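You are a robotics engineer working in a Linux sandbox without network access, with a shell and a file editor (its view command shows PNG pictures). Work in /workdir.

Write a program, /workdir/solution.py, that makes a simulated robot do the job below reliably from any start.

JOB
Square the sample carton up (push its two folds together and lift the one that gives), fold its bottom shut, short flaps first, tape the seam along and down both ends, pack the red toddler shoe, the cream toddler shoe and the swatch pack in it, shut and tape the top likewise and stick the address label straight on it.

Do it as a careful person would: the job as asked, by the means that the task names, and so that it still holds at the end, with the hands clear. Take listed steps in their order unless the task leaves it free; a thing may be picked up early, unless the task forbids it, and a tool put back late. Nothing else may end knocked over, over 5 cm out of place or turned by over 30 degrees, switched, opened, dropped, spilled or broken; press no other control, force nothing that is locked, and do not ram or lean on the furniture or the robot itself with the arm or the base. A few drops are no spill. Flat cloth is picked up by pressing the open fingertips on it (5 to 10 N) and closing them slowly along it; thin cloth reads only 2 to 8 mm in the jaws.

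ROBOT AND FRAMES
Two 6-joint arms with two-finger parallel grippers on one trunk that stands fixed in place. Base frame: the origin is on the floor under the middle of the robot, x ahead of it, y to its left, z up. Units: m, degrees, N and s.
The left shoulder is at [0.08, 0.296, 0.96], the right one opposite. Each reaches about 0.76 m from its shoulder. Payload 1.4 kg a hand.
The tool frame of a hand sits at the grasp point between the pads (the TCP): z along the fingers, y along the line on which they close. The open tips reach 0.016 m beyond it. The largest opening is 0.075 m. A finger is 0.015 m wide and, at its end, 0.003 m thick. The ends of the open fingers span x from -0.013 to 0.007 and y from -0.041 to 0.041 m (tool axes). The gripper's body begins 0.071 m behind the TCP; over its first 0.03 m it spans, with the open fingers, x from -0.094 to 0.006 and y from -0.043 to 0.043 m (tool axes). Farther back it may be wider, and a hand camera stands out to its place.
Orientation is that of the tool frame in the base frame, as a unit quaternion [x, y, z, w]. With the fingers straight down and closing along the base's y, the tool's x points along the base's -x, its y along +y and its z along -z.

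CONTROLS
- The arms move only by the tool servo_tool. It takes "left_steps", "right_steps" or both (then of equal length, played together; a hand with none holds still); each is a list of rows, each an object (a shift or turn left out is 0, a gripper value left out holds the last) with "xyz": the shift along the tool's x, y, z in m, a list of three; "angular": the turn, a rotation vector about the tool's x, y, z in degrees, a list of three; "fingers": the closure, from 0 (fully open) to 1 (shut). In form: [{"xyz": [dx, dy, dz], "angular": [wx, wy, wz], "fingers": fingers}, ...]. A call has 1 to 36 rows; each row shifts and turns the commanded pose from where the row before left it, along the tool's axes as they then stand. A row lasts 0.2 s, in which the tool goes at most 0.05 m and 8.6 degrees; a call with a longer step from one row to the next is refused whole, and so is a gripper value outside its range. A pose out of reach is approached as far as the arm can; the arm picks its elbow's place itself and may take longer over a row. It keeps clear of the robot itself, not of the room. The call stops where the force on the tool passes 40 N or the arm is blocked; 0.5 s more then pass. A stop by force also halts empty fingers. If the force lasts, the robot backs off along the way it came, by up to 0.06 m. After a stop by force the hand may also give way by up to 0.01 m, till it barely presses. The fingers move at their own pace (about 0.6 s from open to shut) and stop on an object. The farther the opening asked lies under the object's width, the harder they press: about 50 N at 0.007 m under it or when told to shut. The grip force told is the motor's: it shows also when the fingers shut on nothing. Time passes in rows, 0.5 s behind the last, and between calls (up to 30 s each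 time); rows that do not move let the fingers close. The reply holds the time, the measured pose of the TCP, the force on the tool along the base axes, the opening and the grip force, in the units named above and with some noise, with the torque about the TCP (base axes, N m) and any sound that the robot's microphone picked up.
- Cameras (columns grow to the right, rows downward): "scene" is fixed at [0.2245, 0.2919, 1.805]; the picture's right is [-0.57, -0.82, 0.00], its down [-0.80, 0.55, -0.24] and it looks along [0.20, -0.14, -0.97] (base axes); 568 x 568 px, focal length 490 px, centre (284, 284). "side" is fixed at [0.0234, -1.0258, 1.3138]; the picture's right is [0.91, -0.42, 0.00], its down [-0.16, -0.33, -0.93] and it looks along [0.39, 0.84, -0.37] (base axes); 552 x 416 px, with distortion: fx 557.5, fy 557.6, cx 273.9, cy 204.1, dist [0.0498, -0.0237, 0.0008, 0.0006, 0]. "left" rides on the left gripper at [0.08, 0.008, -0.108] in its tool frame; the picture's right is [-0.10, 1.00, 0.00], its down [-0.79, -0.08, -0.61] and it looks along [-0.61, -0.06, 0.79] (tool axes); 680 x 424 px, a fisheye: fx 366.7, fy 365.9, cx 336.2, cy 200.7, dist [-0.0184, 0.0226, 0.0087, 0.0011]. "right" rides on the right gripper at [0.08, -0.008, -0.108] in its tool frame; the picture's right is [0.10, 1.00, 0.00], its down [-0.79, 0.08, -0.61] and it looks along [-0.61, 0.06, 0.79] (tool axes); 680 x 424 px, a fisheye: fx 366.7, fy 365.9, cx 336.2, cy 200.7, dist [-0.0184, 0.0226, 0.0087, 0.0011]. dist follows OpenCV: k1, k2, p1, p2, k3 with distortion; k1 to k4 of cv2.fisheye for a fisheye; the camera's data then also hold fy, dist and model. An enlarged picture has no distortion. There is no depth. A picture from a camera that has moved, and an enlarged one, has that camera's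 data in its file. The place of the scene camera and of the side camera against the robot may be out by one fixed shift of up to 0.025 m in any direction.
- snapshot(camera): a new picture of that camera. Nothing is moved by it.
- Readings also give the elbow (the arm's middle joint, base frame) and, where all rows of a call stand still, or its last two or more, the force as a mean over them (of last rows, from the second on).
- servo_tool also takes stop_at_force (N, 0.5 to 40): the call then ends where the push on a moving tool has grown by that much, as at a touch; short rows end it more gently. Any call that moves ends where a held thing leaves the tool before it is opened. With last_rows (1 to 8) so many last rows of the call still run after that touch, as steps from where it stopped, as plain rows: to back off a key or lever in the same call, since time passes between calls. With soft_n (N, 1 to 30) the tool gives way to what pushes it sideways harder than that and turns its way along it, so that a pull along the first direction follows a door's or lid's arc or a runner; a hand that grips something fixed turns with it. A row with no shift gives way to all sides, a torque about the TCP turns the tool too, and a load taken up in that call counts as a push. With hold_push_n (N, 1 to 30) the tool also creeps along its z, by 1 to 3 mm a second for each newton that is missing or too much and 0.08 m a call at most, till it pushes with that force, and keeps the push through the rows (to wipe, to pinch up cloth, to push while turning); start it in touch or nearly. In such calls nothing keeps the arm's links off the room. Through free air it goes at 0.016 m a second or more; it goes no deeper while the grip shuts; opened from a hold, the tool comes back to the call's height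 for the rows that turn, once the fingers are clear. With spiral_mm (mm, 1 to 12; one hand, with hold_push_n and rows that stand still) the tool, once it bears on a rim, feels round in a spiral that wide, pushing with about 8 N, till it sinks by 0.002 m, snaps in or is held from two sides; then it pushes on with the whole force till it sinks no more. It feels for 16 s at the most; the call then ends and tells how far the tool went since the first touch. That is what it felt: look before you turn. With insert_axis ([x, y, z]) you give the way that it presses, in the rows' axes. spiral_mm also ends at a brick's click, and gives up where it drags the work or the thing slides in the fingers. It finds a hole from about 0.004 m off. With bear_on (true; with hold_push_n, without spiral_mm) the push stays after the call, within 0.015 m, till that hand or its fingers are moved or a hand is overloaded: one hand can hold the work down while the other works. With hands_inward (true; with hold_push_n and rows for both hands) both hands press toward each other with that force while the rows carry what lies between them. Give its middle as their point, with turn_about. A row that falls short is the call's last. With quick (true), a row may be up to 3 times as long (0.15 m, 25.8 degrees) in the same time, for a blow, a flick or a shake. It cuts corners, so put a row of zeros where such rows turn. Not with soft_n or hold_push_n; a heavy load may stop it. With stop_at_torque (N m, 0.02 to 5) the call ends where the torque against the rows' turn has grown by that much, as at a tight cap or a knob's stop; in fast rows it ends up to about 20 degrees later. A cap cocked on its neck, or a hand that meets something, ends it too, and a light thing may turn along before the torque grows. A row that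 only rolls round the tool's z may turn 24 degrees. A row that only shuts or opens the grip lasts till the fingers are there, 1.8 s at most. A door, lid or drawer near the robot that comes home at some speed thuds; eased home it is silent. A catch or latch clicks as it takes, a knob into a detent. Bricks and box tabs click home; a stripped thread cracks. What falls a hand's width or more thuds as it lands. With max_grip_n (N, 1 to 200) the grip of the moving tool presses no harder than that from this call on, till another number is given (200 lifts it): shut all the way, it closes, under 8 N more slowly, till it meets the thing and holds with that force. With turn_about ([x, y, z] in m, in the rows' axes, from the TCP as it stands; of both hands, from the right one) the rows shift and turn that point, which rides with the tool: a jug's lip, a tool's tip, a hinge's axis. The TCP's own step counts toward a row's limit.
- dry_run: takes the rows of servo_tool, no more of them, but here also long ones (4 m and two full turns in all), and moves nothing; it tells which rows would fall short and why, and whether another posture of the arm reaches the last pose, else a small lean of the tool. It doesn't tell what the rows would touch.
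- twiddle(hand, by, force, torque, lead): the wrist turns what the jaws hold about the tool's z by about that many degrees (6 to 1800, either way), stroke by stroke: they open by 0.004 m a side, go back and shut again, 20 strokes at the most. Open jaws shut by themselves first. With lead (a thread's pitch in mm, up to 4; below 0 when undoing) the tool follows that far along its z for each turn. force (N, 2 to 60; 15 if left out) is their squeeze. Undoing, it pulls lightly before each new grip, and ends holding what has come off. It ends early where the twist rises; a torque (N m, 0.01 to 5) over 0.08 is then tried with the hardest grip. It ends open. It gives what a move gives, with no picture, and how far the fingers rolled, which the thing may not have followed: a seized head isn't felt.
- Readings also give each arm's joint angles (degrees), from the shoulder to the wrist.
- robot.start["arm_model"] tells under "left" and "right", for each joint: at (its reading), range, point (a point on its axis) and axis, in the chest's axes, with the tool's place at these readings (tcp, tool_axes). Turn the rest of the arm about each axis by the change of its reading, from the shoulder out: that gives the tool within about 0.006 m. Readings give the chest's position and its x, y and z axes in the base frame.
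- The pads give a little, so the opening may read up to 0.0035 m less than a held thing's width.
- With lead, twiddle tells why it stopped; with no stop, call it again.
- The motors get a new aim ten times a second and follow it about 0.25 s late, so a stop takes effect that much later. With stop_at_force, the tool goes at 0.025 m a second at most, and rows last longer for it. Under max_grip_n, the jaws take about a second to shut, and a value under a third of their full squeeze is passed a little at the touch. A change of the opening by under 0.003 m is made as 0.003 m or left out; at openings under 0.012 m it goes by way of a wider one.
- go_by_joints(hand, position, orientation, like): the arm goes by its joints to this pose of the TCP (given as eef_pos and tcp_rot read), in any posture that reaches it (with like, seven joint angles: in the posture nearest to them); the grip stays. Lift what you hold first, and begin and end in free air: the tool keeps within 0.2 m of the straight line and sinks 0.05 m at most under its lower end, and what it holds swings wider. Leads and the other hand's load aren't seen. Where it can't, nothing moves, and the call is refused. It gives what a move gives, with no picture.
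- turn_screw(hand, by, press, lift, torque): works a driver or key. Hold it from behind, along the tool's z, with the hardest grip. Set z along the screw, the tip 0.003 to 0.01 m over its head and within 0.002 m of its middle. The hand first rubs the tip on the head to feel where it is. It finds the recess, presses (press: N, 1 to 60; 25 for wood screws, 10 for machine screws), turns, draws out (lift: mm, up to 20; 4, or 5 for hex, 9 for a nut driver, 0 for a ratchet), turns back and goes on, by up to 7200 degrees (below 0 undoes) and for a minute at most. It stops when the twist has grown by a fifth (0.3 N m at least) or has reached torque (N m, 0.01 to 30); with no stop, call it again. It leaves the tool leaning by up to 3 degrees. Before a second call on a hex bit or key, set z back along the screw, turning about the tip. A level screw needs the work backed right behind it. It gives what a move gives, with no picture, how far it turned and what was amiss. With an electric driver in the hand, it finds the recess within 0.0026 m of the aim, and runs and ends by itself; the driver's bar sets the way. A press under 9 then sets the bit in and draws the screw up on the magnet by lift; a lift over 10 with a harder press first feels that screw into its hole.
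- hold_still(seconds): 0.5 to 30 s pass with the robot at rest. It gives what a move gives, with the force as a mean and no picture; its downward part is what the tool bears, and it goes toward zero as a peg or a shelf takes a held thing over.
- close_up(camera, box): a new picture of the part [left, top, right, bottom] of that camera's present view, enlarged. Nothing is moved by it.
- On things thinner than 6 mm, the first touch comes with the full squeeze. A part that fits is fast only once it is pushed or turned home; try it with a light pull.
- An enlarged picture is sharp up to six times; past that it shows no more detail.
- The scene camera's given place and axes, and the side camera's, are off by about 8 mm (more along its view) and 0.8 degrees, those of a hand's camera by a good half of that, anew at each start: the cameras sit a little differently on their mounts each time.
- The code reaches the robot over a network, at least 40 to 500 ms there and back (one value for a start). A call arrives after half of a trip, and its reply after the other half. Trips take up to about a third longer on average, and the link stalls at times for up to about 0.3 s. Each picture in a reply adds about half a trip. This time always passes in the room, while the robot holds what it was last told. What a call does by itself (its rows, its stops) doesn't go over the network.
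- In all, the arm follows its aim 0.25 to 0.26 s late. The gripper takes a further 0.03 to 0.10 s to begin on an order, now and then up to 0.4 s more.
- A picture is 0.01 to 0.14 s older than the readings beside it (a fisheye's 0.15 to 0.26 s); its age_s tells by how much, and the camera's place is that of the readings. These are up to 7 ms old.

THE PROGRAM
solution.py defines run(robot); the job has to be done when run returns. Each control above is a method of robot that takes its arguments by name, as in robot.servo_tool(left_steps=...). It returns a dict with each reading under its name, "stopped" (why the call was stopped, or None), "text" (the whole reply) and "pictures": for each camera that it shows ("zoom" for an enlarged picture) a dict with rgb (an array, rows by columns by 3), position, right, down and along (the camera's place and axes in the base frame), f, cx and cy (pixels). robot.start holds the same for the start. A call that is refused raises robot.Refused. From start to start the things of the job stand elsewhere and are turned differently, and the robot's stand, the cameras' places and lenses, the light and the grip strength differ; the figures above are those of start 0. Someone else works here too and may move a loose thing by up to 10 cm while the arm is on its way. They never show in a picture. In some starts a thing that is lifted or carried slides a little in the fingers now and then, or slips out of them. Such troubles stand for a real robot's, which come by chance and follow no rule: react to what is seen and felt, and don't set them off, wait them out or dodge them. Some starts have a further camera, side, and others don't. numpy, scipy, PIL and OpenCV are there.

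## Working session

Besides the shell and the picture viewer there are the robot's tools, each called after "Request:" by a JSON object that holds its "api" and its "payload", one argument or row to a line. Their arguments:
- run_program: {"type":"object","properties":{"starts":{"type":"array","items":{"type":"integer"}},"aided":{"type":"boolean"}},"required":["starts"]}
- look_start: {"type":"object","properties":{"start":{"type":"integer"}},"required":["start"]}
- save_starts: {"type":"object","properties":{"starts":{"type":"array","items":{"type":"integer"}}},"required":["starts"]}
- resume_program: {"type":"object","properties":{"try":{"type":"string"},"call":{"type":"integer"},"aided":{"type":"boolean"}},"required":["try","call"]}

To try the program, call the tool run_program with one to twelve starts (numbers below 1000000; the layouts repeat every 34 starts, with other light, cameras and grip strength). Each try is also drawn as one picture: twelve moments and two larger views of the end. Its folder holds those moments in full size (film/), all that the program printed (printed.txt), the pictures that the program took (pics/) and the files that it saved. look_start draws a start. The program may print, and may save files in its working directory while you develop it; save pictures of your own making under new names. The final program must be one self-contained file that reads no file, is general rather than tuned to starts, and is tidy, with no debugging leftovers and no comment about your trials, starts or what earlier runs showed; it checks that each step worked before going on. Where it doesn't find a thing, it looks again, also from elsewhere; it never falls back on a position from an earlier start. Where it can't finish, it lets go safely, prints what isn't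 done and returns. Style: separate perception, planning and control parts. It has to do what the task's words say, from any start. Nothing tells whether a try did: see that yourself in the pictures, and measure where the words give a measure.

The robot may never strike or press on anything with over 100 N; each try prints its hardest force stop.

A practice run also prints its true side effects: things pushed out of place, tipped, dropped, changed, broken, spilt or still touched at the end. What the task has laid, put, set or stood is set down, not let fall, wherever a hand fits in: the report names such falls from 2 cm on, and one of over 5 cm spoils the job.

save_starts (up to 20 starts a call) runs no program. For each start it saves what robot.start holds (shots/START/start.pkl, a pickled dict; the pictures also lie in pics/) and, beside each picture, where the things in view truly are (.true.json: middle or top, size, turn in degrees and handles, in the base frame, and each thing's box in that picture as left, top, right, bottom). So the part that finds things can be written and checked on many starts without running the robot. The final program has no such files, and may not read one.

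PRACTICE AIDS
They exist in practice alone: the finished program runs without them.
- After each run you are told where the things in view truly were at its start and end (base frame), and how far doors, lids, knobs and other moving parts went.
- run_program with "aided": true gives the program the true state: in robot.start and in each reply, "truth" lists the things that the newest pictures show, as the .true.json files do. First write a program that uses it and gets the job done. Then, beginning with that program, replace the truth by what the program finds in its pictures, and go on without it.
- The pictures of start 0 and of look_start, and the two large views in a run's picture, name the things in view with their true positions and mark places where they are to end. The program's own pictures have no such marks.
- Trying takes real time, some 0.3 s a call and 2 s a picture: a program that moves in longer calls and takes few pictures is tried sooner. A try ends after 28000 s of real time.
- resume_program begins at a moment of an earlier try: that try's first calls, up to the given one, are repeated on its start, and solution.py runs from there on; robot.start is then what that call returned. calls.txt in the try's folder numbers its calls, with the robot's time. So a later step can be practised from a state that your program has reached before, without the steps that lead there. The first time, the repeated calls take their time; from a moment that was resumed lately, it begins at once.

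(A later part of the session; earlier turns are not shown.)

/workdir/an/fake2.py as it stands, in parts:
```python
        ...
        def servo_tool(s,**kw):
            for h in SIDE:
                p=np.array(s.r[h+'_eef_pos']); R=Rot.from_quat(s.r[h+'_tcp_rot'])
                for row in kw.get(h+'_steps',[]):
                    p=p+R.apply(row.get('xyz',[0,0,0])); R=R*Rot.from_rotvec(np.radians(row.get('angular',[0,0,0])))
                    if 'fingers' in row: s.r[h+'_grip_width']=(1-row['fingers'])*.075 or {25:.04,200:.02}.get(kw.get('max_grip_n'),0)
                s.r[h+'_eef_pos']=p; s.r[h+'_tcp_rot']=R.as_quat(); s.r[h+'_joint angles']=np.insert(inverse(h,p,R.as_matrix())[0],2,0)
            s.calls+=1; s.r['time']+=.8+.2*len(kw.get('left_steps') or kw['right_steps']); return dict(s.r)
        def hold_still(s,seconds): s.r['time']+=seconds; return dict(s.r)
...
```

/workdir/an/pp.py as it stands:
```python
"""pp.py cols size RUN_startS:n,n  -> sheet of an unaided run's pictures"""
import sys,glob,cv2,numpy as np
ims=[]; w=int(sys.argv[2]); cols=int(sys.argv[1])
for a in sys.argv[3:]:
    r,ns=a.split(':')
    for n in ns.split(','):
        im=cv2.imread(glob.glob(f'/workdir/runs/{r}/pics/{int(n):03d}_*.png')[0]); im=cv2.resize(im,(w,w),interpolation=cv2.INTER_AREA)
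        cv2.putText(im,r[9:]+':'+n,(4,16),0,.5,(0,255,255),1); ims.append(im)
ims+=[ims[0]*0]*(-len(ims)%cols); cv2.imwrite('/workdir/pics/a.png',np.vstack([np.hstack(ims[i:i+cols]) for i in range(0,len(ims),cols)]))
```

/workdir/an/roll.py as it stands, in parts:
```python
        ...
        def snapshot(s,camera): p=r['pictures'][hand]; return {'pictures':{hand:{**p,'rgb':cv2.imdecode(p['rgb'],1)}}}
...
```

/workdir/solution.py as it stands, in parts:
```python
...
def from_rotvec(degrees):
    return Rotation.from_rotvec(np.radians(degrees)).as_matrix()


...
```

```bash
cd /workdir; cat mk.sh; ls src an | tr '\n' ' '; grep -n "^def \|^class " src/c_planning.py | tr '\n' ' '; p(){ awk -v n="$1" '$0 ~ "^(def|class) "n"[(:]" {f=1; print; next} f && /^(def|class|@|# )/ {exit} f' src/c_planning.py; }; for n in tune plan_peek plan_tip plan_tape aside; do p $n; done
```

```text
#!/bin/bash
cd /workdir; (cat src/[a-e]_*.py; echo "RES='$RES'.split(); STOP=${STOP:-99}; HELP=${HELP:-1}; SHOTS=${SHOTS:-1}; RETRY=${RETRY:-0}"; cat dev/h.py $EXTRA) > solution.py && python3 -m py_compile solution.py
[ -n "$RES" ] || python3 -u dev/smoke.py
an: _last.py _last2.py am.py c1.py c2.py c3.py c4.py c5.py c6.py c7.py cal.py cal2.py cal3.py cal4.py cdata.py cf.py ck.py crease.py cs.py drift.py drops.sh ed.py ends.pkl ends.py ends2.py fake.py fake2.py far.py fetch.py fl.py ge.py gr.py gt.py gt2.py guns.pkl l2.py lab.py lab2.py lab3.pkl lab3.py lab4.npy lab4.py lay.py layouts.json lb1.py lb2.py lb3.py lb4.py legs.py lint.py log.py longs.sh looks.py mkgun.py mklay.py mksh2.py mkshoe.py ov.py p1.py p2.py p3.py p4.py p5.py p6.py pc.py pk.py pl.py pp.py q1.py q2.py q3.py q4.py q5.py q6.py roll.py s1.py s2.py s3.py s4.py s5.py s6.py see.py sf1.py sf2.py sf3.py sf4.py sf5.py sf6.py sf7.py sh3.py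 sh4.py sh5.py sh6.py sh7.py shoe.npy shoes2.pkl show.py slips.py sq.py stops.py strips.npy strips.py t1.py t10.py t2.py t3.py t4.py t5.py t6.pkl t6.py t7.py t8.py t9.pkl t9.py tapef2.pkl tapef2.py tapefeat.py tapeset.pkl tapeset.py th.py things.pkl top3.pkl top3.py top4.py tp.pkl tp.py un.py up.py views.pkl why.py z223.py  src: a_geometry.py b_perception.py c_planning.py d_control.py e_job.py 24:def arm_balls(hand, joints, opening, load=NO_BALLS): 39:def balls_at(hand, aims): 44:def gap_to_boxes(balls, boxes): 48:def gap_between(first, second): 53:def gap_to_robot_and_table(balls): 60:class Bench: 86:class Stroke: 136:def tune(build, place, bench, movable=False, but=(), **ranges): 159:def cheapest(strokes): 163:def best_place(plan, carton, bench): 179:def find_route(hand, start, goal, opening, load, boxes, other): 215:def aim_of(hand, joints, like): 220:def within_reach(hand, aim): 229:def aside(hand, swing): 234:def hand_axes(place, hand, pitch=0.0, lean=0.0, roll=0.0): 240:def both(aim, *keys, hands=tuple(SIDE)): 244:def of_hand(hand, left, right): 250:def line_of_sight(distance): 254:def plan_peek(spot, bench, work): 265:def plan_sight(flat, bench, pitch, lean, roll): 282:def plan_drag(carton, bench, goal): 305:def plan_square(carton, bench, movable=False): 371:def plan_stand(carton, bench, goal): 406:def plan_tip(carton, bench, goal, movable=False): 435:def plan_shift(carton, bench, goal): 473:def turning_spot(liked, bench): 491:def plan_bend(carton, bench): 509:def plan_short_flaps(carton, bench, bend, backing=None, movable=False): 533:def long_flap_aim(carton, hand, pitch, lean, along, angle, force, gap=0.006, radius=0.065): 542:def plan_spread(carton, bench, bend, movable=False): 558:def long_flaps_stroke(carton, left_pitch, right_pitch, left_lean, right_lean, backed=True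): 597:def plan_long_flaps(carton, bench, movable=False): 602:def astride_aim(carton, hand, lean, along, angle, press=0.0, hold=0.0, gap=0.0, back=0.0): 617:def plan_straddle(carton, bench, movable=False): 648:class Hold: 684:def gun_aim(tilt, point, axes, of=ZERO, borne=1.0, **more): 689:def gun_phases(gun, tilt): 696:def plan_carry_gun(carton, bench, home, rolled, movable): 727:def plan_fetch_gun(carton, bench, home, movable=False): 737:def tape_phases(carton, tilt, top_angle, leg_angle, lean, along): 770:def plan_tape(carton, bench, movable=False): 784:def plan_draw_clear(carton, bench, name): 809:def plan_pack(carton, bench, name, spot, heelward, sway, movable=False): 849:def label_on(carton, along, across=-0.039): 853:def press_aim(label, hand, pitch, lean, opening, along, up, force=0): 857:def plan_label(carton, bench, bite, movable=False): 893:def plan_press_label(carton, bench, spot, movable=False): def tune(build, place, bench, movable=False, but=(), **ranges):
    """The stroke build(place, **values) that best keeps its margins.

    Each range is (low, liked, high) or (low, liked, high, weight). With `movable`, the place is sought too.
    """
    if movable:
        ranges.update(dx=(-0.15, 0, 0.15), dy=(-0.15, 0, 0.15), turned=(-50, 0, 50))
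    low, liked, high, weight = np.array([(*span, 1)[:4] for span in ranges.values()], float).T
    boxes = bench.boxes(*but)

    def stroke_for(x):
        values = dict(zip(ranges, low + x * (high - low)))
        spot = place.moved(values.pop('dx'), values.pop('dy'), values.pop('turned')) if movable else place
        stroke = build(spot, **values)
        return replace(stroke, place=spot, gaps=[*stroke.gaps, *(bench.room_for(spot) if movable else ())])

    start = np.clip((liked - low) / (high - low), 0.005, 0.995)
    best = least_squares(lambda x: np.r_[stroke_for(x).strains(boxes), weight * (x - start)], start,
                         bounds=(0, 1), max_nfev=22, ftol=0.01, xtol=0.002)
    stroke = stroke_for(best.x)
    return replace(stroke, strain=stroke.strains(boxes).max(), cost=best.cost)


def plan_peek(spot, bench, work):
    """The nearer hand's camera looks down on a spot of the table."""
    hand = 'left' if spot[1] > 0 else 'right'

    def build(place, distance, **angles):
        aim = Aim(place.centre, hand_axes(place, hand, **angles), FULL_OPENING, at=line_of_sight(distance))
        return Stroke({'come': {hand: [aim]}}, [UNSEEN_THINGS, *work], 0)

    return tune(build, Placed(at_height(spot, TABLE), -90), bench, distance=(0.28, 0.42, 0.48), pitch=(-20, 0, 40), lean=(-30, 0, 30))


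def plan_tip(carton, bench, goal, movable=False):
    """Both hands squeeze the end walls and turn the carton's near side up; it comes down close to the goal."""
    def build(carton, first, short, left_lean, right_lean, goal_x, goal_y, goal_turn):
        after = replace(carton.tipped(), centre=goal.centre, heading=goal.heading).moved(goal_x, goal_y, goal_turn)
        start, end = carton.balance_point, after.balance_point
        low, high = start[2] - TABLE, end[2] - TABLE

        def aim(hand, angle, lift, gap, force, ease=0):
            c, s = cos_sin(angle)
            share = min(1, angle / (90 - short))
            frame = Placed(ZERO, carton.heading + (after.heading - carton.heading) * share)
            rest = cos_sin(max(angle, 90 - short))
            pin = start + (end + after.across * (low * rest[1] - high * rest[0] - low) - start) * share
            inward = frame.along * SIDE[hand]
            axes = hand_axes(frame, hand, first - (90 - short) * share + ease, of_hand(hand, left_lean, right_lean))
            return Aim(at_height(pin, TABLE + low * c + high * s + lift) - inward * (LENGTH / 2 + 0.005 + gap), axes, push=inward * force)

        phases = {'come': both(aim, (0, 0.08, 0.045, 0, -15), (0, 0, 0.02, 0)),
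                  'squeeze': both(aim, (0, 0, 0, 0), (0, 0, 0, 11)),
                  'work': both(aim, *[(angle, 0.025, 0, 11) for angle in np.linspace(0, 90 - short, 7)],
                               *[(90 - short * part, -0.004, 0, 11) for part in (1, 0.5, 0)]),
                  'ease': both(aim, (90, 0, 0, 0), (90, 0, 0.025, 0)),
                  'go': both(aim, (90, 0.04, 0.05, 0, 15))}
        return Stroke(phases, gaps=bench.room_for(after), result=after)

    return tune(build, carton, bench, movable, first=(45, 67, 85), short=(0, 2, 22, 1.5), left_lean=(15, 42, 52), right_lean=(15, 42, 52),
                goal_x=(-0.08, 0, 0.08, 2), goal_y=(-0.08, 0, 0.08, 2), goal_turn=(-30, 0, 30, 2))


def plan_tape(carton, bench, movable=False):
    """Its result is the fingers' tilt on the gun, and the maker of the taping phases for any tilt."""
    def build(carton, tilt, **values):
        maker = partial(tape_phases, carton, **values)
        *taping, release = maker(tilt).items()
        phases = dict([*taping, *gun_phases(bench.things['gun'], tilt).items(), release])
        return Stroke(phases, replace(carton, upper=SHUT).boxes(), load=Hold.at(Gun.GRIP, tilt).balls(GUN_BALLS), result=(tilt, maker))

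    return tune(build, carton, bench, movable, ['gun'], tilt=(18, 21, 38, 2), top_angle=(42, 62, 76), leg_angle=(45, 62, 76),
                lean=(20, 38, 48), along=(0.07, 0.085, 0.1))


def aside(hand, swing):
    """The hand drawn back beside its shoulder, swung outward by so much."""
    return aim_of(hand, np.array([-swing, -8, 100, 76, 90, -40]), Aim(ZERO, EYE))
```

```bash
cd /workdir; ls runs/115_start253/pics | grep png | tr '\n' ' '; ls runs/115_start253/film; tail -42 runs/115_start253/calls.txt | tr '\n' ';'; python3 an/pp.py 3 540 115_start253:289,371,381
```

```text
000_left.png 000_right.png 000_scene.png 000_side.png 003_scene.png 008_left.png 009_right.png 014_left.png 015_right.png 020_left.png 021_right.png 026_left.png 027_right.png 032_left.png 033_right.png 036_zoom.png 037_scene.png 038_zoom.png 039_zoom.png 061_zoom.png 086_zoom.png 103_zoom.png 111_zoom.png 114_zoom.png 123_zoom.png 135_zoom.png 136_zoom.png 150_zoom.png 152_zoom.png 153_zoom.png 156_zoom.png 166_zoom.png 184_zoom.png 205_zoom.png 222_zoom.png 244_zoom.png 245_zoom.png 248_zoom.png 251_zoom.png 266_zoom.png 288_zoom.png 289_zoom.png 299_zoom.png 309_zoom.png 311_zoom.png 320_zoom.png 323_zoom.png 339_zoom.png 361_zoom.png 362_zoom.png 371_zoom.png 381_zoom.png 383_zoom.png 385_zoom.png 388_zoom.png 390_zoom.png 393_zoom.png 00_0s.png
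01_32s.png
02_60s.png
03_103s.png
04_135s.png
05_202s.png
06_271s.png
07_387s.png
08_484s.png
09_669s.png
10_788s.png
11_888s.png
305 777.5 s servo_tool;306 779.3 s servo_tool;307 786.4 s servo_tool;308 788.2 s servo_tool;309 789.4 s servo_tool;310 792.7 s servo_tool;311 793.7 s servo_tool;312 796.0 s servo_tool;313 799.0 s servo_tool;314 799.1 s close_up;315 799.5 s close_up;316 803.0 s servo_tool;317 805.1 s servo_tool;318 806.4 s servo_tool;319 807.6 s servo_tool;320 809.7 s servo_tool;321 815.9 s servo_tool;322 818.1 s servo_tool;323 819.8 s servo_tool;324 819.9 s close_up;325 823.8 s servo_tool;326 825.8 s servo_tool;327 827.0 s servo_tool;328 828.3 s servo_tool;329 830.3 s servo_tool;330 836.6 s servo_tool;331 838.9 s servo_tool;332 840.5 s servo_tool;333 840.6 s close_up;334 847.8 s servo_tool;335 847.9 s close_up;336 853.2 s servo_tool;337 853.3 s close_up;338 861.6 s servo_tool;339 864.7 s servo_tool;340 864.9 s close_up;341 870.3 s servo_tool;342 870.5 s close_up;343 875.9 s servo_tool;344 876.0 s close_up;345 884.6 s servo_tool;346 887.6 s servo_tool;
```

View /workdir/pics/a.png

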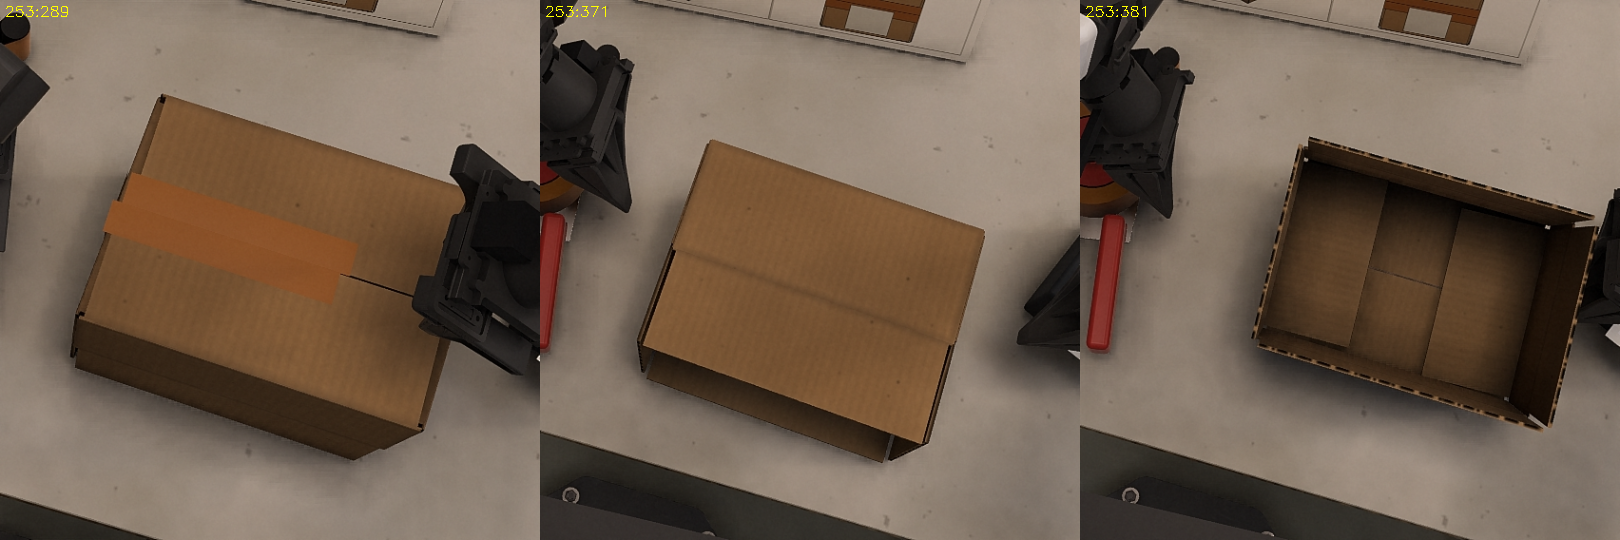

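```bash
cd /workdir; ls -lt dev | head -8; cat dev/$(ls -t dev | grep '\.py$' | head -1); cat src/d_control.py
```

```text
total 176
-rw-r--r-- 1 agent agent   963 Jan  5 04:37 x239.py
-rw-r--r-- 1 agent agent   684 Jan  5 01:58 x182.py
-rw-r--r-- 1 agent agent 10973 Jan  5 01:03 h.py
-rw-r--r-- 1 agent agent   623 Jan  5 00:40 x198.py
-rw-r--r-- 1 agent agent   314 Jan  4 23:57 peek.py
-rw-r--r-- 1 agent agent   639 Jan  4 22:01 x183.py
-rw-r--r-- 1 agent agent   258 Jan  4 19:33 x_rows.py
def run(robot):
    global _logf
    _logf = open('trace.txt', 'w'); r = _Rec(robot, 0)
    class U(_pk.Unpickler):
        def persistent_load(s, i): return r if i == 'robot' else _CLASSES[i]
    first, job, _T = U(open(f'/workdir/runs/{RES[0]}/ck{RES[1]}.pkl', 'rb')).load()
    a = job.arms; a.reading = robot.start
    for h in SIDE: a.aim[h] = Aim(ZERO, EYE, a.opening(h), at=OUTER_CORNER); a._restart(h)
    globals()['print'] = _print2; _hook(r, job); _p('=== 11 x')
    for n in ('red shoe', 'cream shoe', 'swatch pack'): del job.bench.things[n]
    job.station = plan_tape(Carton(np.array([0.4, job.bench.things['gun'].centre[1] - 0.25, TABLE]), -85, SHUT), job.bench, movable=True).place
    job.carton = Carton(np.array([0.3594, -0.1437, 0.74]), -73.7, (66, 0, 0), SHUT)
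    fold = Job.fold
    def skip(self, stroke): Job.fold = fold
    Job.fold = skip
    for i, (name, step) in list(enumerate(job.steps()))[11:]:
        _p('===', i, name); step()

# ======================================================================================================
# CONTROL
# ======================================================================================================

JOINT_FRICTION = np.array([0.33, 0.9, 0.85, 0.85, 0.8, 0.85])
JOINT_STIFFNESS = np.radians([80, 80, 80, 10, 10, 10.0])
ROWS_PER_CALL, ROW_SHIFT, ROW_TURN = 36, 0.049, 8.5
SLIGHT_LACK = 0.022


class Blocked(Trouble):
    """A move ended before its last row."""


class Arms:
    """Drives the soft arms: each command leads its aim by what joint friction, pushes and loads take away."""

    def __init__(self, robot):
        self.robot = robot
        self.reading = robot.start
        self.heard = ''
        self.error = {hand: (np.zeros(6), ZERO) for hand in SIDE}
        self.command, self.doubt, self.sense, self.aim = {}, {}, {}, {}
        for hand in SIDE:
            self.aim[hand] = Aim(ZERO, EYE, self.opening(hand))
            self._restart(hand)

    def read_pose(self, hand):
        return np.array(self.reading[hand + '_eef_pos']), Rotation.from_quat(self.reading[hand + '_tcp_rot']).as_matrix()

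    def pose(self, hand):
        """Pose of the tool, with the measured error of the readings taken out."""
        offsets, shift = self.error[hand]
        tcp, axes, _, _ = forward(hand, self.joints(hand) + offsets)
        return tcp + shift, axes

    def point(self, hand):
        """Where the aimed point of the tool has got to."""
        tcp, axes = self.pose(hand)
        return tcp + axes @ self.aim[hand].at

    def lag(self, hand):
        return self.aim[hand].point - self.point(hand)

    def joints(self, hand):
        return np.delete(self.reading[hand + '_joint angles'], 2)

    def true_joints(self, hand):
        """The joint angles with which a flawless arm would have the tool's pose."""
        return inverse(hand, *self.pose(hand))[0]

    def correct(self, error):
        """Takes up each arm's measured joint offsets and shift."""
        self.error = error
        for hand in SIDE:
            tcp, axes = self.pose(hand)
            self.aim[hand] = Aim(tcp, axes, self.aim[hand].opening, at=ZERO)

    def opening(self, hand):
        return self.reading[hand + '_grip_width']

    def wait(self, seconds):
        self.reading = self.robot.hold_still(seconds=seconds)

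    def grip(self, hand, opening, force=200):
        self.aim[hand] = replace(self.aim[hand], opening=opening)
        self.reading = self.robot.servo_tool(**{hand + '_steps': [{'fingers': 1 - opening / FULL_OPENING}]}, max_grip_n=force)
        self.doubt[hand] += 9 * ('out of reach' in self.reading['text'])

    def settle(self, *hands):
        """Takes out what free hands still lack of their aims."""
        for _ in range(2):
            late = [hand for hand in hands if np.linalg.norm(self.lag(hand)) > 0.0025]
            for hand in late:
                self.doubt[hand] += 3
            if late:
                self.move({hand: [self.aim[hand]] for hand in late})

    def relieve(self, hand):
        """Raises a hand until it no longer presses on what it has set down, so that it does not lunge when it opens."""
        for _ in range(5):
            if self.reading[hand + '_contact_force'][2] > 6.5:
                self.work({hand: [self.aim[hand].shifted(UP * 0.006)]})

    def where(self, hand):
        """The aim at which the hand would rest where it is."""
        return replace(self.aim[hand], point=self.point(hand), axes=self.pose(hand)[1], push=ZERO)

    def work(self, paths, step=0.012, swing=5):
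        """Moves hands that are in touch with something."""
        self.move(paths, step, swing, free=False)

    def move(self, paths, step=0.03, swing=7, free=True):
        """Takes the hands through their lists of aims in step with each other."""
        self.heard = ''
        for _ in range(4):
            paths = self._play(self._sample(paths, step, swing), free)
            if not paths:
                return
        raise Blocked('the fingers keep catching')

    def _play(self, fine, free):
        """Gives the aims that remain if the robot stops because open fingers have lost touch with the work."""
        leads = {hand: self._lead(hand, aims, free) for hand, aims in fine.items()}
        poses = {hand: list(zip(*forward(hand, lead[0])[:2], [aim.opening for aim in fine[hand]])) for hand, lead in leads.items()}
        goals = [dict(zip(poses, together)) for together in zip(*poses.values())]
        done = 0
        while done <= len(goals):
            rows = list(itertools.islice(self._rows(goals + goals[-1:], done), ROWS_PER_CALL))
            played, lost = self._send([row for _, row in rows])
            done = (math.floor if played == ROWS_PER_CALL else math.ceil)(rows[played - 1][0])
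            if lost and not fine.get(lost, [self.aim[lost]])[-1].opening:
                raise Blocked('what the fingers held has left them')
            if lost:
                return {hand: aims[min(done, len(aims)) - 1:] for hand, aims in fine.items()}
        for hand, (commands, expected, sense) in leads.items():
            self.aim[hand], self.sense[hand] = fine[hand][-1], sense
            self.doubt[hand] += 0.25
            if free and np.allclose(self.command[hand][0], poses[hand][-1][0]):
                self._reckon(hand, *forward(hand, commands[-1] + self.joints(hand) - expected)[:2])
        return None

    def _reckon(self, hand, tcp, axes):
        """Draws the command, which is known only as a sum of rows, toward the one that the readings point to."""
        old_tcp, old_axes = self.command[hand]
        off = max(np.linalg.norm(tcp - old_tcp) / 0.02, angle_between(old_axes, axes) / 6)
        doubt = self.doubt[hand] + 3 * (off > 0.5)
        trust = doubt / (doubt + 1) / max(off, 1)
        self.command[hand], self.doubt[hand] = (old_tcp + (tcp - old_tcp) * trust, slerp(old_axes, axes, trust)), doubt * (1 - trust)

    def _rows(self, goals, first):
        """Poses no more than a row apart, each with the number of goals that are reached by then."""
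        last = dict(self.command)
        for index in range(first, len(goals)):
            legs = {hand: (*last[hand][:2], *pose) for hand, pose in goals[index].items()}
            count = math.ceil(max(max(np.linalg.norm(p1 - p0) / ROW_SHIFT, angle_between(r0, r1) / ROW_TURN, 1)
                                  for p0, r0, p1, r1, _ in legs.values()))
            for share in np.arange(1, count + 1) / count:
                yield index + share, {hand: (p0 + (p1 - p0) * share, slerp(r0, r1, share), opening)
                                      for hand, (p0, r0, p1, r1, opening) in legs.items()}
            last = goals[index]

    def _send(self, rows):
        """One call. Tells how many rows were played, for a row that falls short is the last, and which hand lost its hold."""
        before, steps = [self.command] + rows, {hand + '_steps': [] for hand in rows[0]}
        for last, row in zip(before, rows):
            for hand, (tcp, axes, opening) in row.items():
                back = last[hand][1].T
                steps[hand + '_steps'].append({'xyz': (back @ (tcp - last[hand][0])).tolist(), 'angular': rotvec(back @ axes).tolist(),
                                               'fingers': float(np.clip(1 - opening / FULL_OPENING, 0, 1))})
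        self.reading = self.robot.servo_tool(**steps)
        text, reason = self.reading['text'], self.reading['stopped']
        self.heard += ' '.join(line for line in text.splitlines() if 'heard' in line)
        if reason:
            for hand in SIDE:
                self._restart(hand)
            lost = re.search(r'row (\d+) \((left|right) hand\): the held thing left', reason)
            if not lost:
                raise Blocked(reason)
            return int(lost[1]), lost[2]
        short = re.findall(r'(left|right) hand out of reach.*?row (\d+).*?short by ([\d.]+) m', text)
        played = min([int(row) for _, row, _ in short] + [len(rows)])
        self.command = {**self.command, **{hand: pose[:2] for hand, pose in rows[played - 1].items()}}
        for hand, _, lack in short:
            (p0, r0), (p1, r1) = before[played - 1][hand][:2], self.command[hand]
            back = min((float(lack) + 1e-4) / (np.linalg.norm(p1 - p0) + 1e-4), 1)
            self.command[hand], self.doubt[hand] = (p1 + (p0 - p1) * back, slerp(r1, r0, back)), 9.0
        if any(float(lack) > SLIGHT_LACK for _, _, lack in short):
            self.aim = {hand: self.where(hand) for hand in SIDE}
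            raise Blocked('the aim is out of reach')
        return played, None

    def _restart(self, hand):
        """Takes up the place where the hand stands as its command."""
        self.command[hand], self.doubt[hand], self.sense[hand] = self.read_pose(hand), 9.0, np.zeros(6)
        self.aim[hand] = self.where(hand)

    def _sample(self, paths, step, swing):
        fine = {hand: [self.aim[hand]] for hand in paths}
        for index in range(max(len(path) for path in paths.values())):
            legs = {hand: (fine[hand][-1], path[min(index, len(path) - 1)]) for hand, path in paths.items()}
            count = max(max(np.linalg.norm(goal.tcp - start.tcp) / step, angle_between(start.axes, goal.axes) / swing,
                            np.linalg.norm(goal.push - start.push) / 4, abs(goal.weight - start.weight) / 0.5, 1)
                        for start, goal in legs.values())
            count = math.ceil(count - 1e-3)
            for hand, (start, goal) in legs.items():
                fine[hand] += [start.toward(goal, (row + 1) / count) for row in range(count)]
        return fine

    def _lead(self, hand, aims, free):
        """Joint commands for the aims, where the joints should then end, and which way each last turned."""
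        offsets, shift = self.error[hand]
        wanted = inverse(hand, np.array([aim.tcp - shift for aim in aims]), np.array([aim.axes for aim in aims]))[0] - offsets
        wanted = wanted.clip(JOINT_LOW + 1, JOINT_HIGH - 1)
        expected, sense, commands = self.joints(hand) if free else wanted[0], self.sense[hand], []
        for index, aim in enumerate(aims):
            change = wanted[max(index, 1)] - expected
            moving = np.abs(change) > (0.12 if free else 0.03)
            sense = np.where(moving, np.sign(change), sense)
            if index:
                expected = np.where(moving, wanted[index], expected)
            lift = UP * aim.weight
            wrench = np.r_[aim.push + lift, np.cross(aim.axes @ aim.at, aim.push) + np.cross(aim.axes @ aim.weight_at, lift)]
            give = jacobian(hand, wanted[index]).T @ wrench / JOINT_STIFFNESS if wrench.any() else 0
            commands.append(np.clip(expected + JOINT_FRICTION * sense + give, JOINT_LOW + 0.3, JOINT_HIGH - 0.3))
        return np.array(commands), expected, sense
```

```bash
cd /workdir; cat > dev/p253.py <<'EOF'
import numpy as np
from scipy.spatial.transform import Rotation
def run(robot):
    r = robot.start
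    def tell(r): print({k: r[k] for k in ('right_eef_pos','right_contact_force','right_grip_width')}, [l for l in r['text'].splitlines() if 'heard' in l or 'stop' in l.lower()])
    print(r['text'])
    def shots():
        robot.snapshot(camera='right'); robot.snapshot(camera='side'); robot.snapshot(camera='scene')
    shots()
    robot.close_up(camera='right', box=[200,80,480,330])
    r = robot.hold_still(seconds=8); tell(r); shots()
    r = robot.servo_tool(right_steps=[{'fingers': 1}]); tell(r); robot.snapshot(camera='right')
    r = robot.servo_tool(right_steps=[{'fingers': 0}]); tell(r); shots()
EOF
cp dev/p253.py solution.py
```

```text
(no output)
```

Request:
{"api": "resume_program", "payload": {
  "try": "115_start253",
  "call": 332
}}

```text
start 253: the program ran to its end; ended at 853 s after 14 calls; force stops 0; side effects: parcel left is still touched; picture: runs/116_start253/film.png
truly, at the start (base frame, m): sample carton middle [0.367, -0.029, 0.742], turned -79.0 degrees; toddler shoe middle [0.65, 0.369, 0.762], turned 7.0 degrees; sample carton inside top [0.323, -0.037, 0.828], turned -79.0 degrees; toddler shoe middle [0.297, 0.407, 0.763], turned 74.0 degrees; swatch pack middle [0.397, 0.338, 0.752], turned 37.0 degrees; address label middle [0.434, -0.396, 0.815], turned -118.0 degrees; red tape gun middle [0.445, 0.153, 0.769], turned 7.0 degrees; label feeder middle [0.457, -0.408, 0.777], turned -118.0 degrees; sample carton left wall middle [0.36, 0.006, 0.749], turned to 2.0 degrees (shut 90.0, open 0.0); sample carton right bottom flap middle [0.317, -0.247, 0.745], turned to -0.0 degrees (shut 90.0, open 0.0); sample carton left top flap middle [0.449, 0.022, 0.749], turned to 0.0 degrees (shut 90.0, open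 0.0); sample carton left bottom flap middle [0.272, -0.011, 0.749], turned to 0.0 degrees (shut 90.0, open 0.0); sample carton back bottom flap middle [0.306, -0.213, 0.752], turned to 0.0 degrees (shut 90.0, open 0.0); sample carton front top flap middle [0.459, -0.011, 0.742], turned to 0.0 degrees (shut 90.0, open 0.0); sample carton front bottom flap middle [0.275, -0.046, 0.742], turned to 0.0 degrees (shut 90.0, open 0.0); sample carton back wall middle [0.399, -0.196, 0.752], turned to 178.0 degrees (shut 90.0, open 0.0)
truly, at the end (base frame, m): sample carton middle [0.385, -0.106, 0.802], turned 64.0 degrees; toddler shoe middle [0.65, 0.369, 0.762], turned 7.0 degrees; sample carton inside top [0.471, -0.149, 0.786], turned 64.0 degrees; toddler shoe middle [0.297, 0.407, 0.763], turned 74.0 degrees; swatch pack middle [0.397, 0.338, 0.752], turned 37.0 degrees; address label middle [0.434, -0.396, 0.815], turned -118.0 degrees; sample carton left wall middle [0.41, -0.245, 0.842], turned to 87.7 degrees (shut 90.0, open 0.0); sample carton left top flap middle [0.389, -0.224, 0.927], turned to 0.1 degrees (shut 90.0, open 0.0); sample carton left bottom flap middle [0.438, -0.216, 0.794], turned to 92.6 degrees (shut 90.0, open 0.0); sample carton right top flap middle [0.493, -0.006, 0.9], turned to -0.1 degrees (shut 90.0, open 0.0); red tape gun middle [0.443, 0.15, 0.769], turned 7.0 degrees; sample carton right wall middle [0.514, -0.026, 0.815], turned to 87.7 degrees (shut 90.0, open 0.0); label feeder middle [0.457, -0.408, 0.777], turned -118.0 degrees; sample carton front bottom flap middle [0.434, -0.134, 0.768], turned to 90.3 degrees (shut 90.0, open 0.0); sample carton back bottom flap middle [0.513, -0.161, 0.794], turned to 90.4 degrees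 (shut 90.0, open 0.0); sample carton front top flap middle [0.364, -0.085, 0.891], turned to 1.2 degrees (shut 90.0, open 0.0)
truly, parts that move: sample carton left wall turns from 90 (shut) to 0 (open) degrees: 2 at the start, 2 to 135 on the way, 87.7 at the end; sample carton right bottom flap turns from 90 (shut) to 0 (open) degrees: -0 at the start, -0 to 165.7 on the way, 99.1 at the end; sample carton left top flap turns from 90 (shut) to 0 (open) degrees: 0 at the start, 0 to 0.1 on the way, 0.1 at the end; sample carton left bottom flap turns from 90 (shut) to 0 (open) degrees: 0 at the start, 0 to 152.2 on the way, 92.6 at the end; sample carton back bottom flap turns from 90 (shut) to 0 (open) degrees: 0 at the start, -12.4 to 90.9 on the way, 90.4 at the end; sample carton front top flap turns from 90 (shut) to 0 (open) degrees: 0 at the start, -1.8 to 4.5 on the way, 1.2 at the end; sample carton front bottom flap turns from 90 (shut) to 0 (open) degrees: 0 at the start, -0.2 to 90.8 on the way, 90.3 at the end; sample carton back wall turns from 90 (shut) to 0 (open) degrees: 178 at the start, 45 to 178 on the way, 92.3 at the end
time: 840.5
left_eef_pos: [0.4186, 0.0743, 0.856]
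left_tcp_rot: [0.02, 0.969, -0.239, -0.052]
left_contact_force: [2.1, -1.0, -1.0]
left_wrist_torque: [-0.03, 0.05, 0.01]
left_grip_width: 0.0
left_gripper_force: 41.3
left_joint angles: [19.8, 43.9, 0.0, 77.8, 54.9, 61.9, 18.3]
left_elbow: [0.251, 0.2309, 1.1501]
right_eef_pos: [0.4039, -0.283, 0.8597]
right_tcp_rot: [0.08, 0.941, 0.308, -0.112]
right_contact_force: [2.8, -0.6, -0.8]
right_wrist_torque: [0.02, 0.06, -0.07]
right_grip_width: 0.0
right_gripper_force: 41.9
right_joint angles: [-11.8, 46.7, 0.0, 78.6, 74.4, 56.5, -8.0]
right_elbow: [0.268, -0.3429, 1.1408]
left joints allow a turn about the tool's z of: [140.0, -100.0]
right joints allow a turn about the tool's z of: [130.0, -110.0]
chest position: [-0.0001, -0.0001, 0.9601]
chest axes: [[1.0, 0.0, 0.0], [0.0, 1.0, 0.0], [0.0, 0.0, 1.0]]
{'right_eef_pos': [0.4048, -0.2839, 0.858], 'right_contact_force': [3.6, -0.8, -2.1], 'right_grip_width': 0.0} []
{'right_eef_pos': [0.4048, -0.2839, 0.858], 'right_contact_force': [3.4, -0.5, -0.8], 'right_grip_width': 0.0} []
{'right_eef_pos': [0.4047, -0.2839, 0.8581], 'right_contact_force': [2.6, -1.4, -1.1], 'right_grip_width': 0.075} []
```

```bash
cd /workdir; cp bak/solution_run115.py solution.py; ls runs/116_start253/pics | grep png | tr '\n' ' '; python3 - <<'EOF'
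import glob,cv2,numpy as np
fs=sorted(f for f in glob.glob('/workdir/runs/116_start253/pics/*.png'))
fs=[f for f in fs if int(f.split('/')[-1].split('_')[0])>380 or len(fs)<30][-11:]
ims=[]
for f in fs:
    im=cv2.resize(cv2.imread(f),(460,340)); cv2.putText(im,f.split('/')[-1],(4,16),0,.5,(0,255,255),1); ims.append(im)
ims+=[ims[0]*0]*(-len(ims)%4); cv2.imwrite('/workdir/pics/a.png',np.vstack([np.hstack(ims[i:i+4]) for i in range(0,len(ims),4)]))
EOF
```

```text
382_right.png 383_side.png 384_scene.png 385_zoom.png 387_right.png 388_side.png 389_scene.png 391_right.png 393_right.png 394_side.png 395_scene.png 
```

View /workdir/pics/a.png

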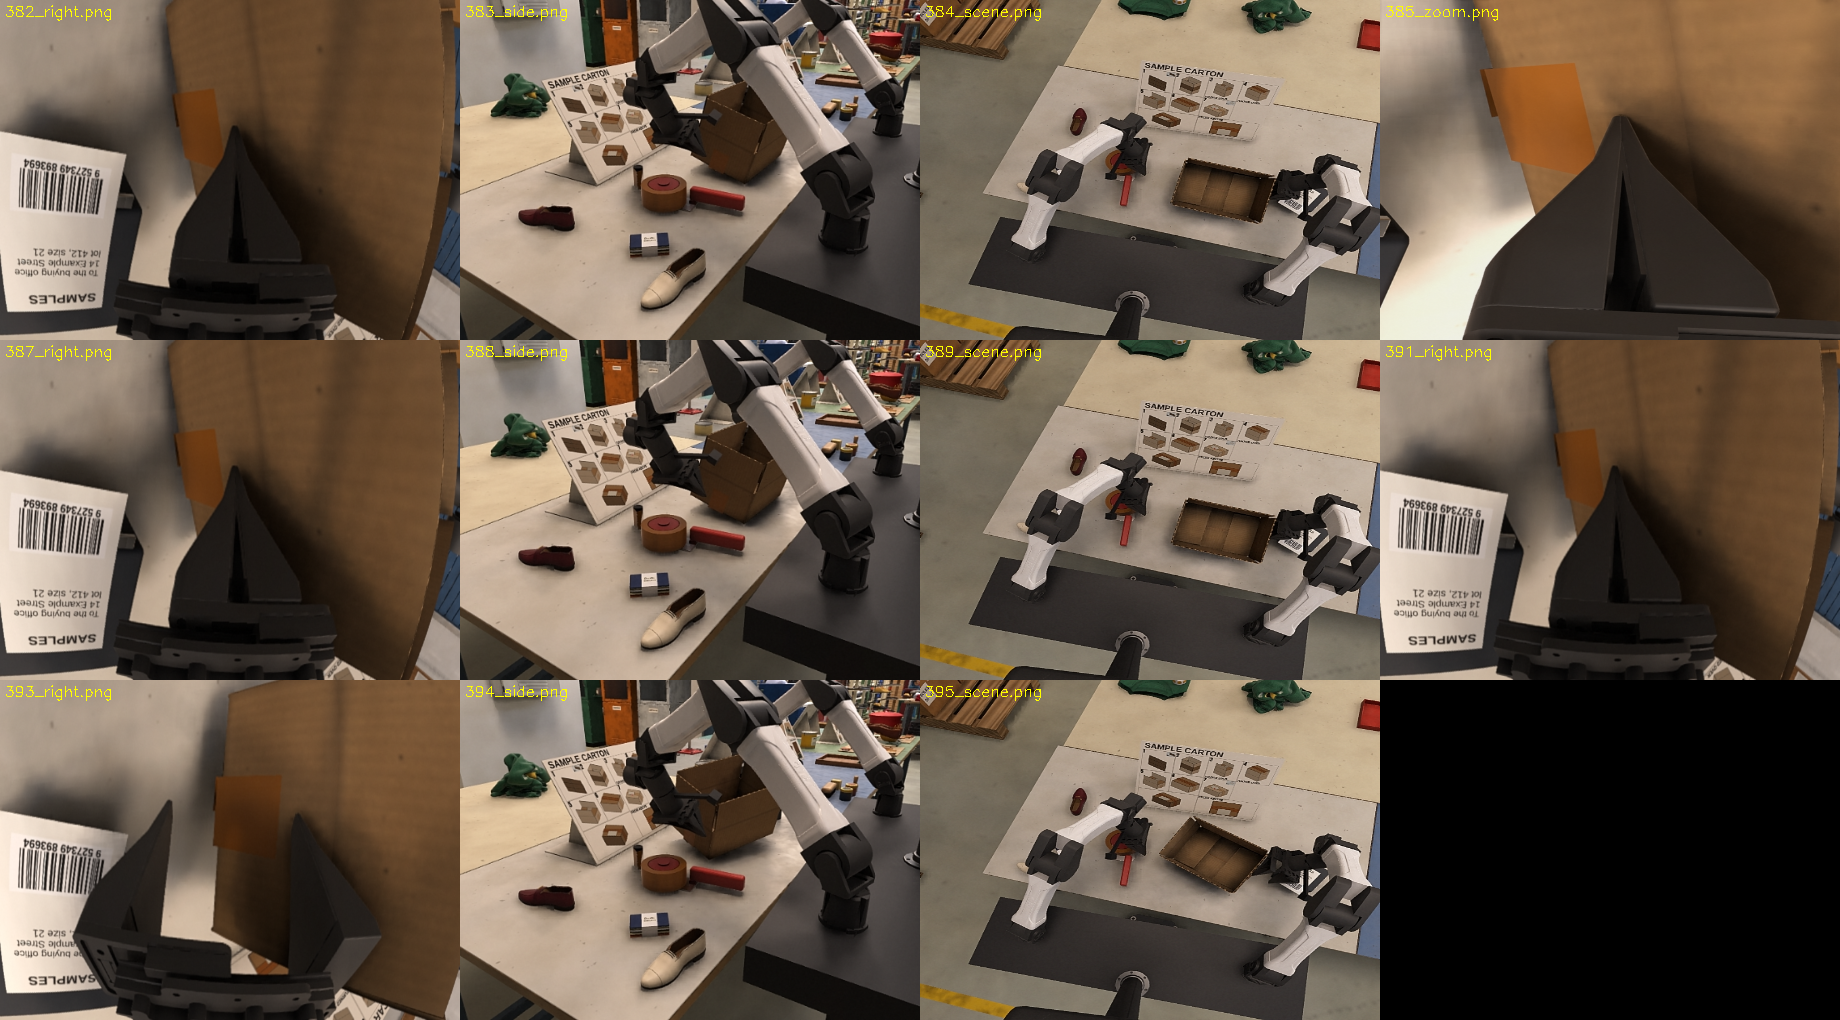

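```bash
cd /workdir; cat > dev/p253.py <<'EOF'
import numpy as np
from scipy.spatial.transform import Rotation
def run(robot):
    st = {'r': robot.start}
    def go(shift=(0,0,0), turn=(0,0,0), n=6, **k):
        R = Rotation.from_quat(st['r']['right_tcp_rot']); rows = []
        for i in range(n):
            rows.append({'xyz': R.inv().apply(np.array(shift)/n).tolist(), 'angular': R.inv().apply(np.array(turn, float)/n).tolist()})
            R = Rotation.from_rotvec(np.radians(turn)/n) * R
        st['r'] = r = robot.servo_tool(right_steps=rows, **k)
        print(shift, turn, {k: r[k] for k in ('right_eef_pos','right_contact_force')}, r['stopped'], [l for l in r['text'].splitlines() if 'heard' in l])
    def shots(): robot.snapshot(camera='right'); robot.snapshot(camera='side')
    robot.close_up(camera='scene', box=[370,260,490,380])
    go((0,0,-0.04)); shots()
    go((0,0,-0.02)); shots()
    go((0,-0.025,0)); shots()
    go((0,0,0.06)); shots()
EOF
cp dev/p253.py solution.py; cat > an/last.py <<'EOF'
import glob,cv2,numpy as np,sys
fs=sorted(glob.glob(sorted(glob.glob('/workdir/runs/*'))[-1]+'/pics/*.png'))[-16:]
ims=[]
for f in fs:
    im=cv2.resize(cv2.imread(f),(360,260)); cv2.putText(im,f.split('/')[-1],(4,16),0,.5,(0,255,255),1); ims.append(im)
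ims+=[ims[0]*0]*(-len(ims)%5); cv2.imwrite('/workdir/pics/a.png',np.vstack([np.hstack(ims[i:i+5]) for i in range(0,len(ims),5)]))
EOF
```

```text
(no output)
```

Request:
{"api": "resume_program", "payload": {
  "try": "115_start253",
  "call": 332
}}

```text
start 253: the program ran to its end; ended at 850 s after 13 calls; force stops 0; side effects: parcel left is still touched; picture: runs/117_start253/film.png
truly, at the start (base frame, m): sample carton middle [0.367, -0.029, 0.742], turned -79.0 degrees; toddler shoe middle [0.65, 0.369, 0.762], turned 7.0 degrees; sample carton inside top [0.323, -0.037, 0.828], turned -79.0 degrees; toddler shoe middle [0.297, 0.407, 0.763], turned 74.0 degrees; swatch pack middle [0.397, 0.338, 0.752], turned 37.0 degrees; address label middle [0.434, -0.396, 0.815], turned -118.0 degrees; red tape gun middle [0.445, 0.153, 0.769], turned 7.0 degrees; label feeder middle [0.457, -0.408, 0.777], turned -118.0 degrees; sample carton left wall middle [0.36, 0.006, 0.749], turned to 2.0 degrees (shut 90.0, open 0.0); sample carton right bottom flap middle [0.317, -0.247, 0.745], turned to -0.0 degrees (shut 90.0, open 0.0); sample carton left top flap middle [0.449, 0.022, 0.749], turned to 0.0 degrees (shut 90.0, open 0.0); sample carton left bottom flap middle [0.272, -0.011, 0.749], turned to 0.0 degrees (shut 90.0, open 0.0); sample carton back bottom flap middle [0.306, -0.213, 0.752], turned to 0.0 degrees (shut 90.0, open 0.0); sample carton front top flap middle [0.459, -0.011, 0.742], turned to 0.0 degrees (shut 90.0, open 0.0); sample carton front bottom flap middle [0.275, -0.046, 0.742], turned to 0.0 degrees (shut 90.0, open 0.0); sample carton back wall middle [0.399, -0.196, 0.752], turned to 178.0 degrees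 (shut 90.0, open 0.0)
truly, at the end (base frame, m): sample carton middle [0.325, -0.169, 0.796], turned 85.0 degrees; toddler shoe middle [0.65, 0.369, 0.762], turned 7.0 degrees; sample carton inside top [0.417, -0.179, 0.767], turned 85.0 degrees; toddler shoe middle [0.297, 0.407, 0.763], turned 74.0 degrees; swatch pack middle [0.397, 0.338, 0.752], turned 37.0 degrees; address label middle [0.434, -0.396, 0.815], turned -118.0 degrees; sample carton left wall middle [0.399, -0.294, 0.816], turned to 87.7 degrees (shut 90.0, open 0.0); sample carton left top flap middle [0.384, -0.289, 0.904], turned to 0.1 degrees (shut 90.0, open 0.0); sample carton left bottom flap middle [0.409, -0.254, 0.769], turned to 91.8 degrees (shut 90.0, open 0.0); red tape gun middle [0.443, 0.15, 0.769], turned 7.0 degrees; sample carton right top flap middle [0.406, -0.047, 0.894], turned to -0.1 degrees (shut 90.0, open 0.0); label feeder middle [0.457, -0.408, 0.777], turned -118.0 degrees; sample carton right wall middle [0.421, -0.052, 0.806], turned to 87.7 degrees (shut 90.0, open 0.0); sample carton front bottom flap middle [0.376, -0.176, 0.754], turned to 90.3 degrees (shut 90.0, open 0.0); sample carton back wall middle [0.496, -0.177, 0.826], turned to 92.3 degrees (shut 90.0, open 0.0); sample carton back bottom flap middle [0.462, -0.176, 0.769], turned to 90.4 degrees (shut 90.0, open 0.0)
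truly, parts that move: sample carton left wall turns from 90 (shut) to 0 (open) degrees: 2 at the start, 2 to 87.7 on the way, 87.7 at the end; sample carton right bottom flap turns from 90 (shut) to 0 (open) degrees: -0 at the start, -0 to -0 on the way, -0 at the end; sample carton left top flap turns from 90 (shut) to 0 (open) degrees: 0 at the start, 0 to 0.1 on the way, 0.1 at the end; sample carton left bottom flap turns from 90 (shut) to 0 (open) degrees: 0 at the start, 0 to 92.7 on the way, 91.8 at the end; sample carton back bottom flap turns from 90 (shut) to 0 (open) degrees: 0 at the start, 0 to 90.5 on the way, 90.4 at the end; sample carton front top flap turns from 90 (shut) to 0 (open) degrees: 0 at the start, 0 to 0 on the way, 0 at the end; sample carton front bottom flap turns from 90 (shut) to 0 (open) degrees: 0 at the start, 0 to 90.3 on the way, 90.3 at the end; sample carton back wall turns from 90 (shut) to 0 (open) degrees: 178 at the start, 92.3 to 178 on the way, 92.3 at the end
(0, 0, -0.04) (0, 0, 0) {'right_eef_pos': [0.4052, -0.2832, 0.8516], 'right_contact_force': [1.7, -3.0, 8.7]} None []
(0, 0, -0.02) (0, 0, 0) {'right_eef_pos': [0.4037, -0.2772, 0.8447], 'right_contact_force': [2.9, -2.7, 11.7]} None []
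(0, -0.025, 0) (0, 0, 0) {'right_eef_pos': [0.4077, -0.2902, 0.8391], 'right_contact_force': [-1.4, 2.5, 7.0]} None []
(0, 0, 0.06) (0, 0, 0) {'right_eef_pos': [0.4026, -0.3015, 0.855], 'right_contact_force': [-0.6, -0.1, -1.7]} None []
```

```bash
cd /workdir; cp bak/solution_run115.py solution.py; python3 an/last.py
```

```text
(no output)
```

View /workdir/pics/a.png

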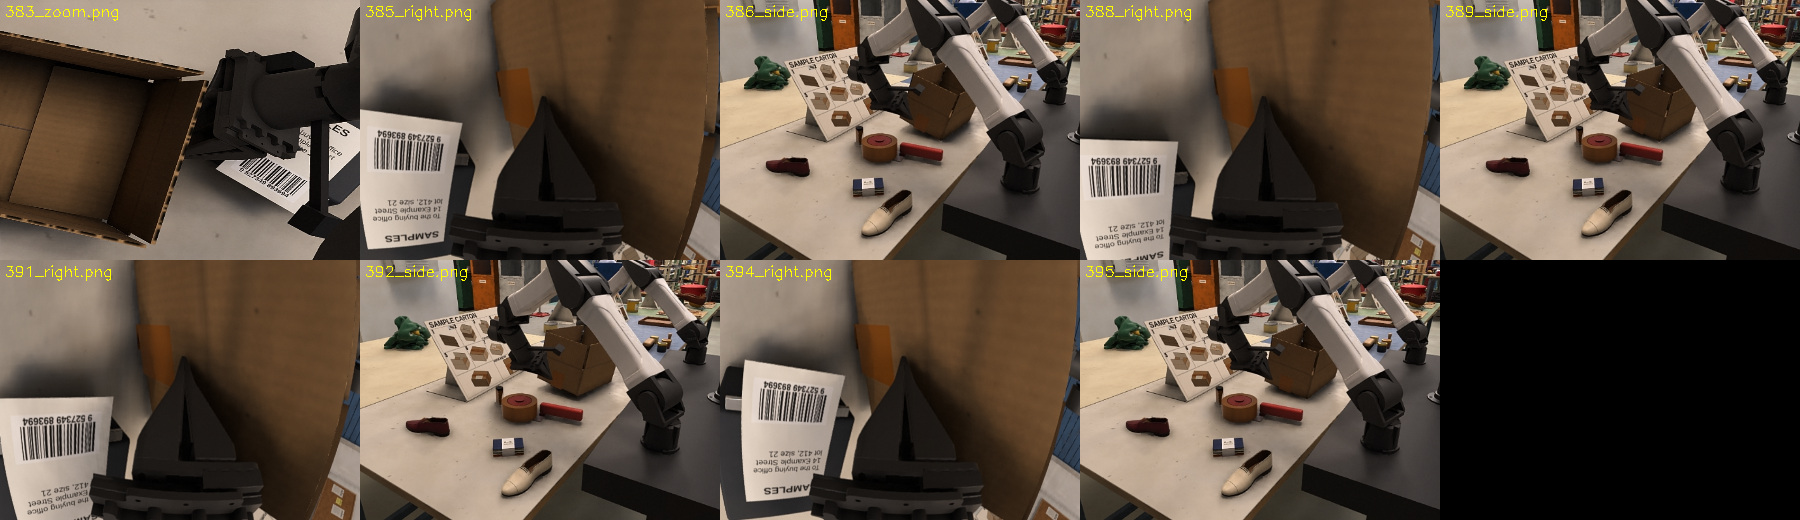

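```bash
cd /workdir; cat > dev/p253.py <<'EOF'
import numpy as np
from scipy.spatial.transform import Rotation
def run(robot):
    st = {'r': robot.start}
    def go(h, shift=(0,0,0), turn=(0,0,0), n=6, **k):
        R = Rotation.from_quat(st['r'][h+'_tcp_rot']); rows = []
        for i in range(n):
            rows.append({'xyz': R.inv().apply(np.array(shift)/n).tolist(), 'angular': R.inv().apply(np.array(turn, float)/n).tolist()})
            R = Rotation.from_rotvec(np.radians(turn)/n) * R
        st['r'] = r = robot.servo_tool(**{h+'_steps': rows}, **k)
        print(h, shift, turn, [r[k] for k in ('left_eef_pos','left_contact_force','right_eef_pos','right_contact_force')], r['stopped'], [l for l in r['text'].splitlines() if 'heard' in l])
    def shots(): robot.snapshot(camera='right'); robot.snapshot(camera='side')
    go('left', (0,0.01,0.15), (25,0,0))
    go('left', (0,-0.17,0)); shots()
    go('left', (0,0,-0.15)); shots()
    go('left', (0,0.06,0))
    for i in range(5):
        go('left', (0,0.025,0)); go('right', (0,-0.02,0.005)); shots()
EOF
cp dev/p253.py solution.py
```

```text
(no output)
```

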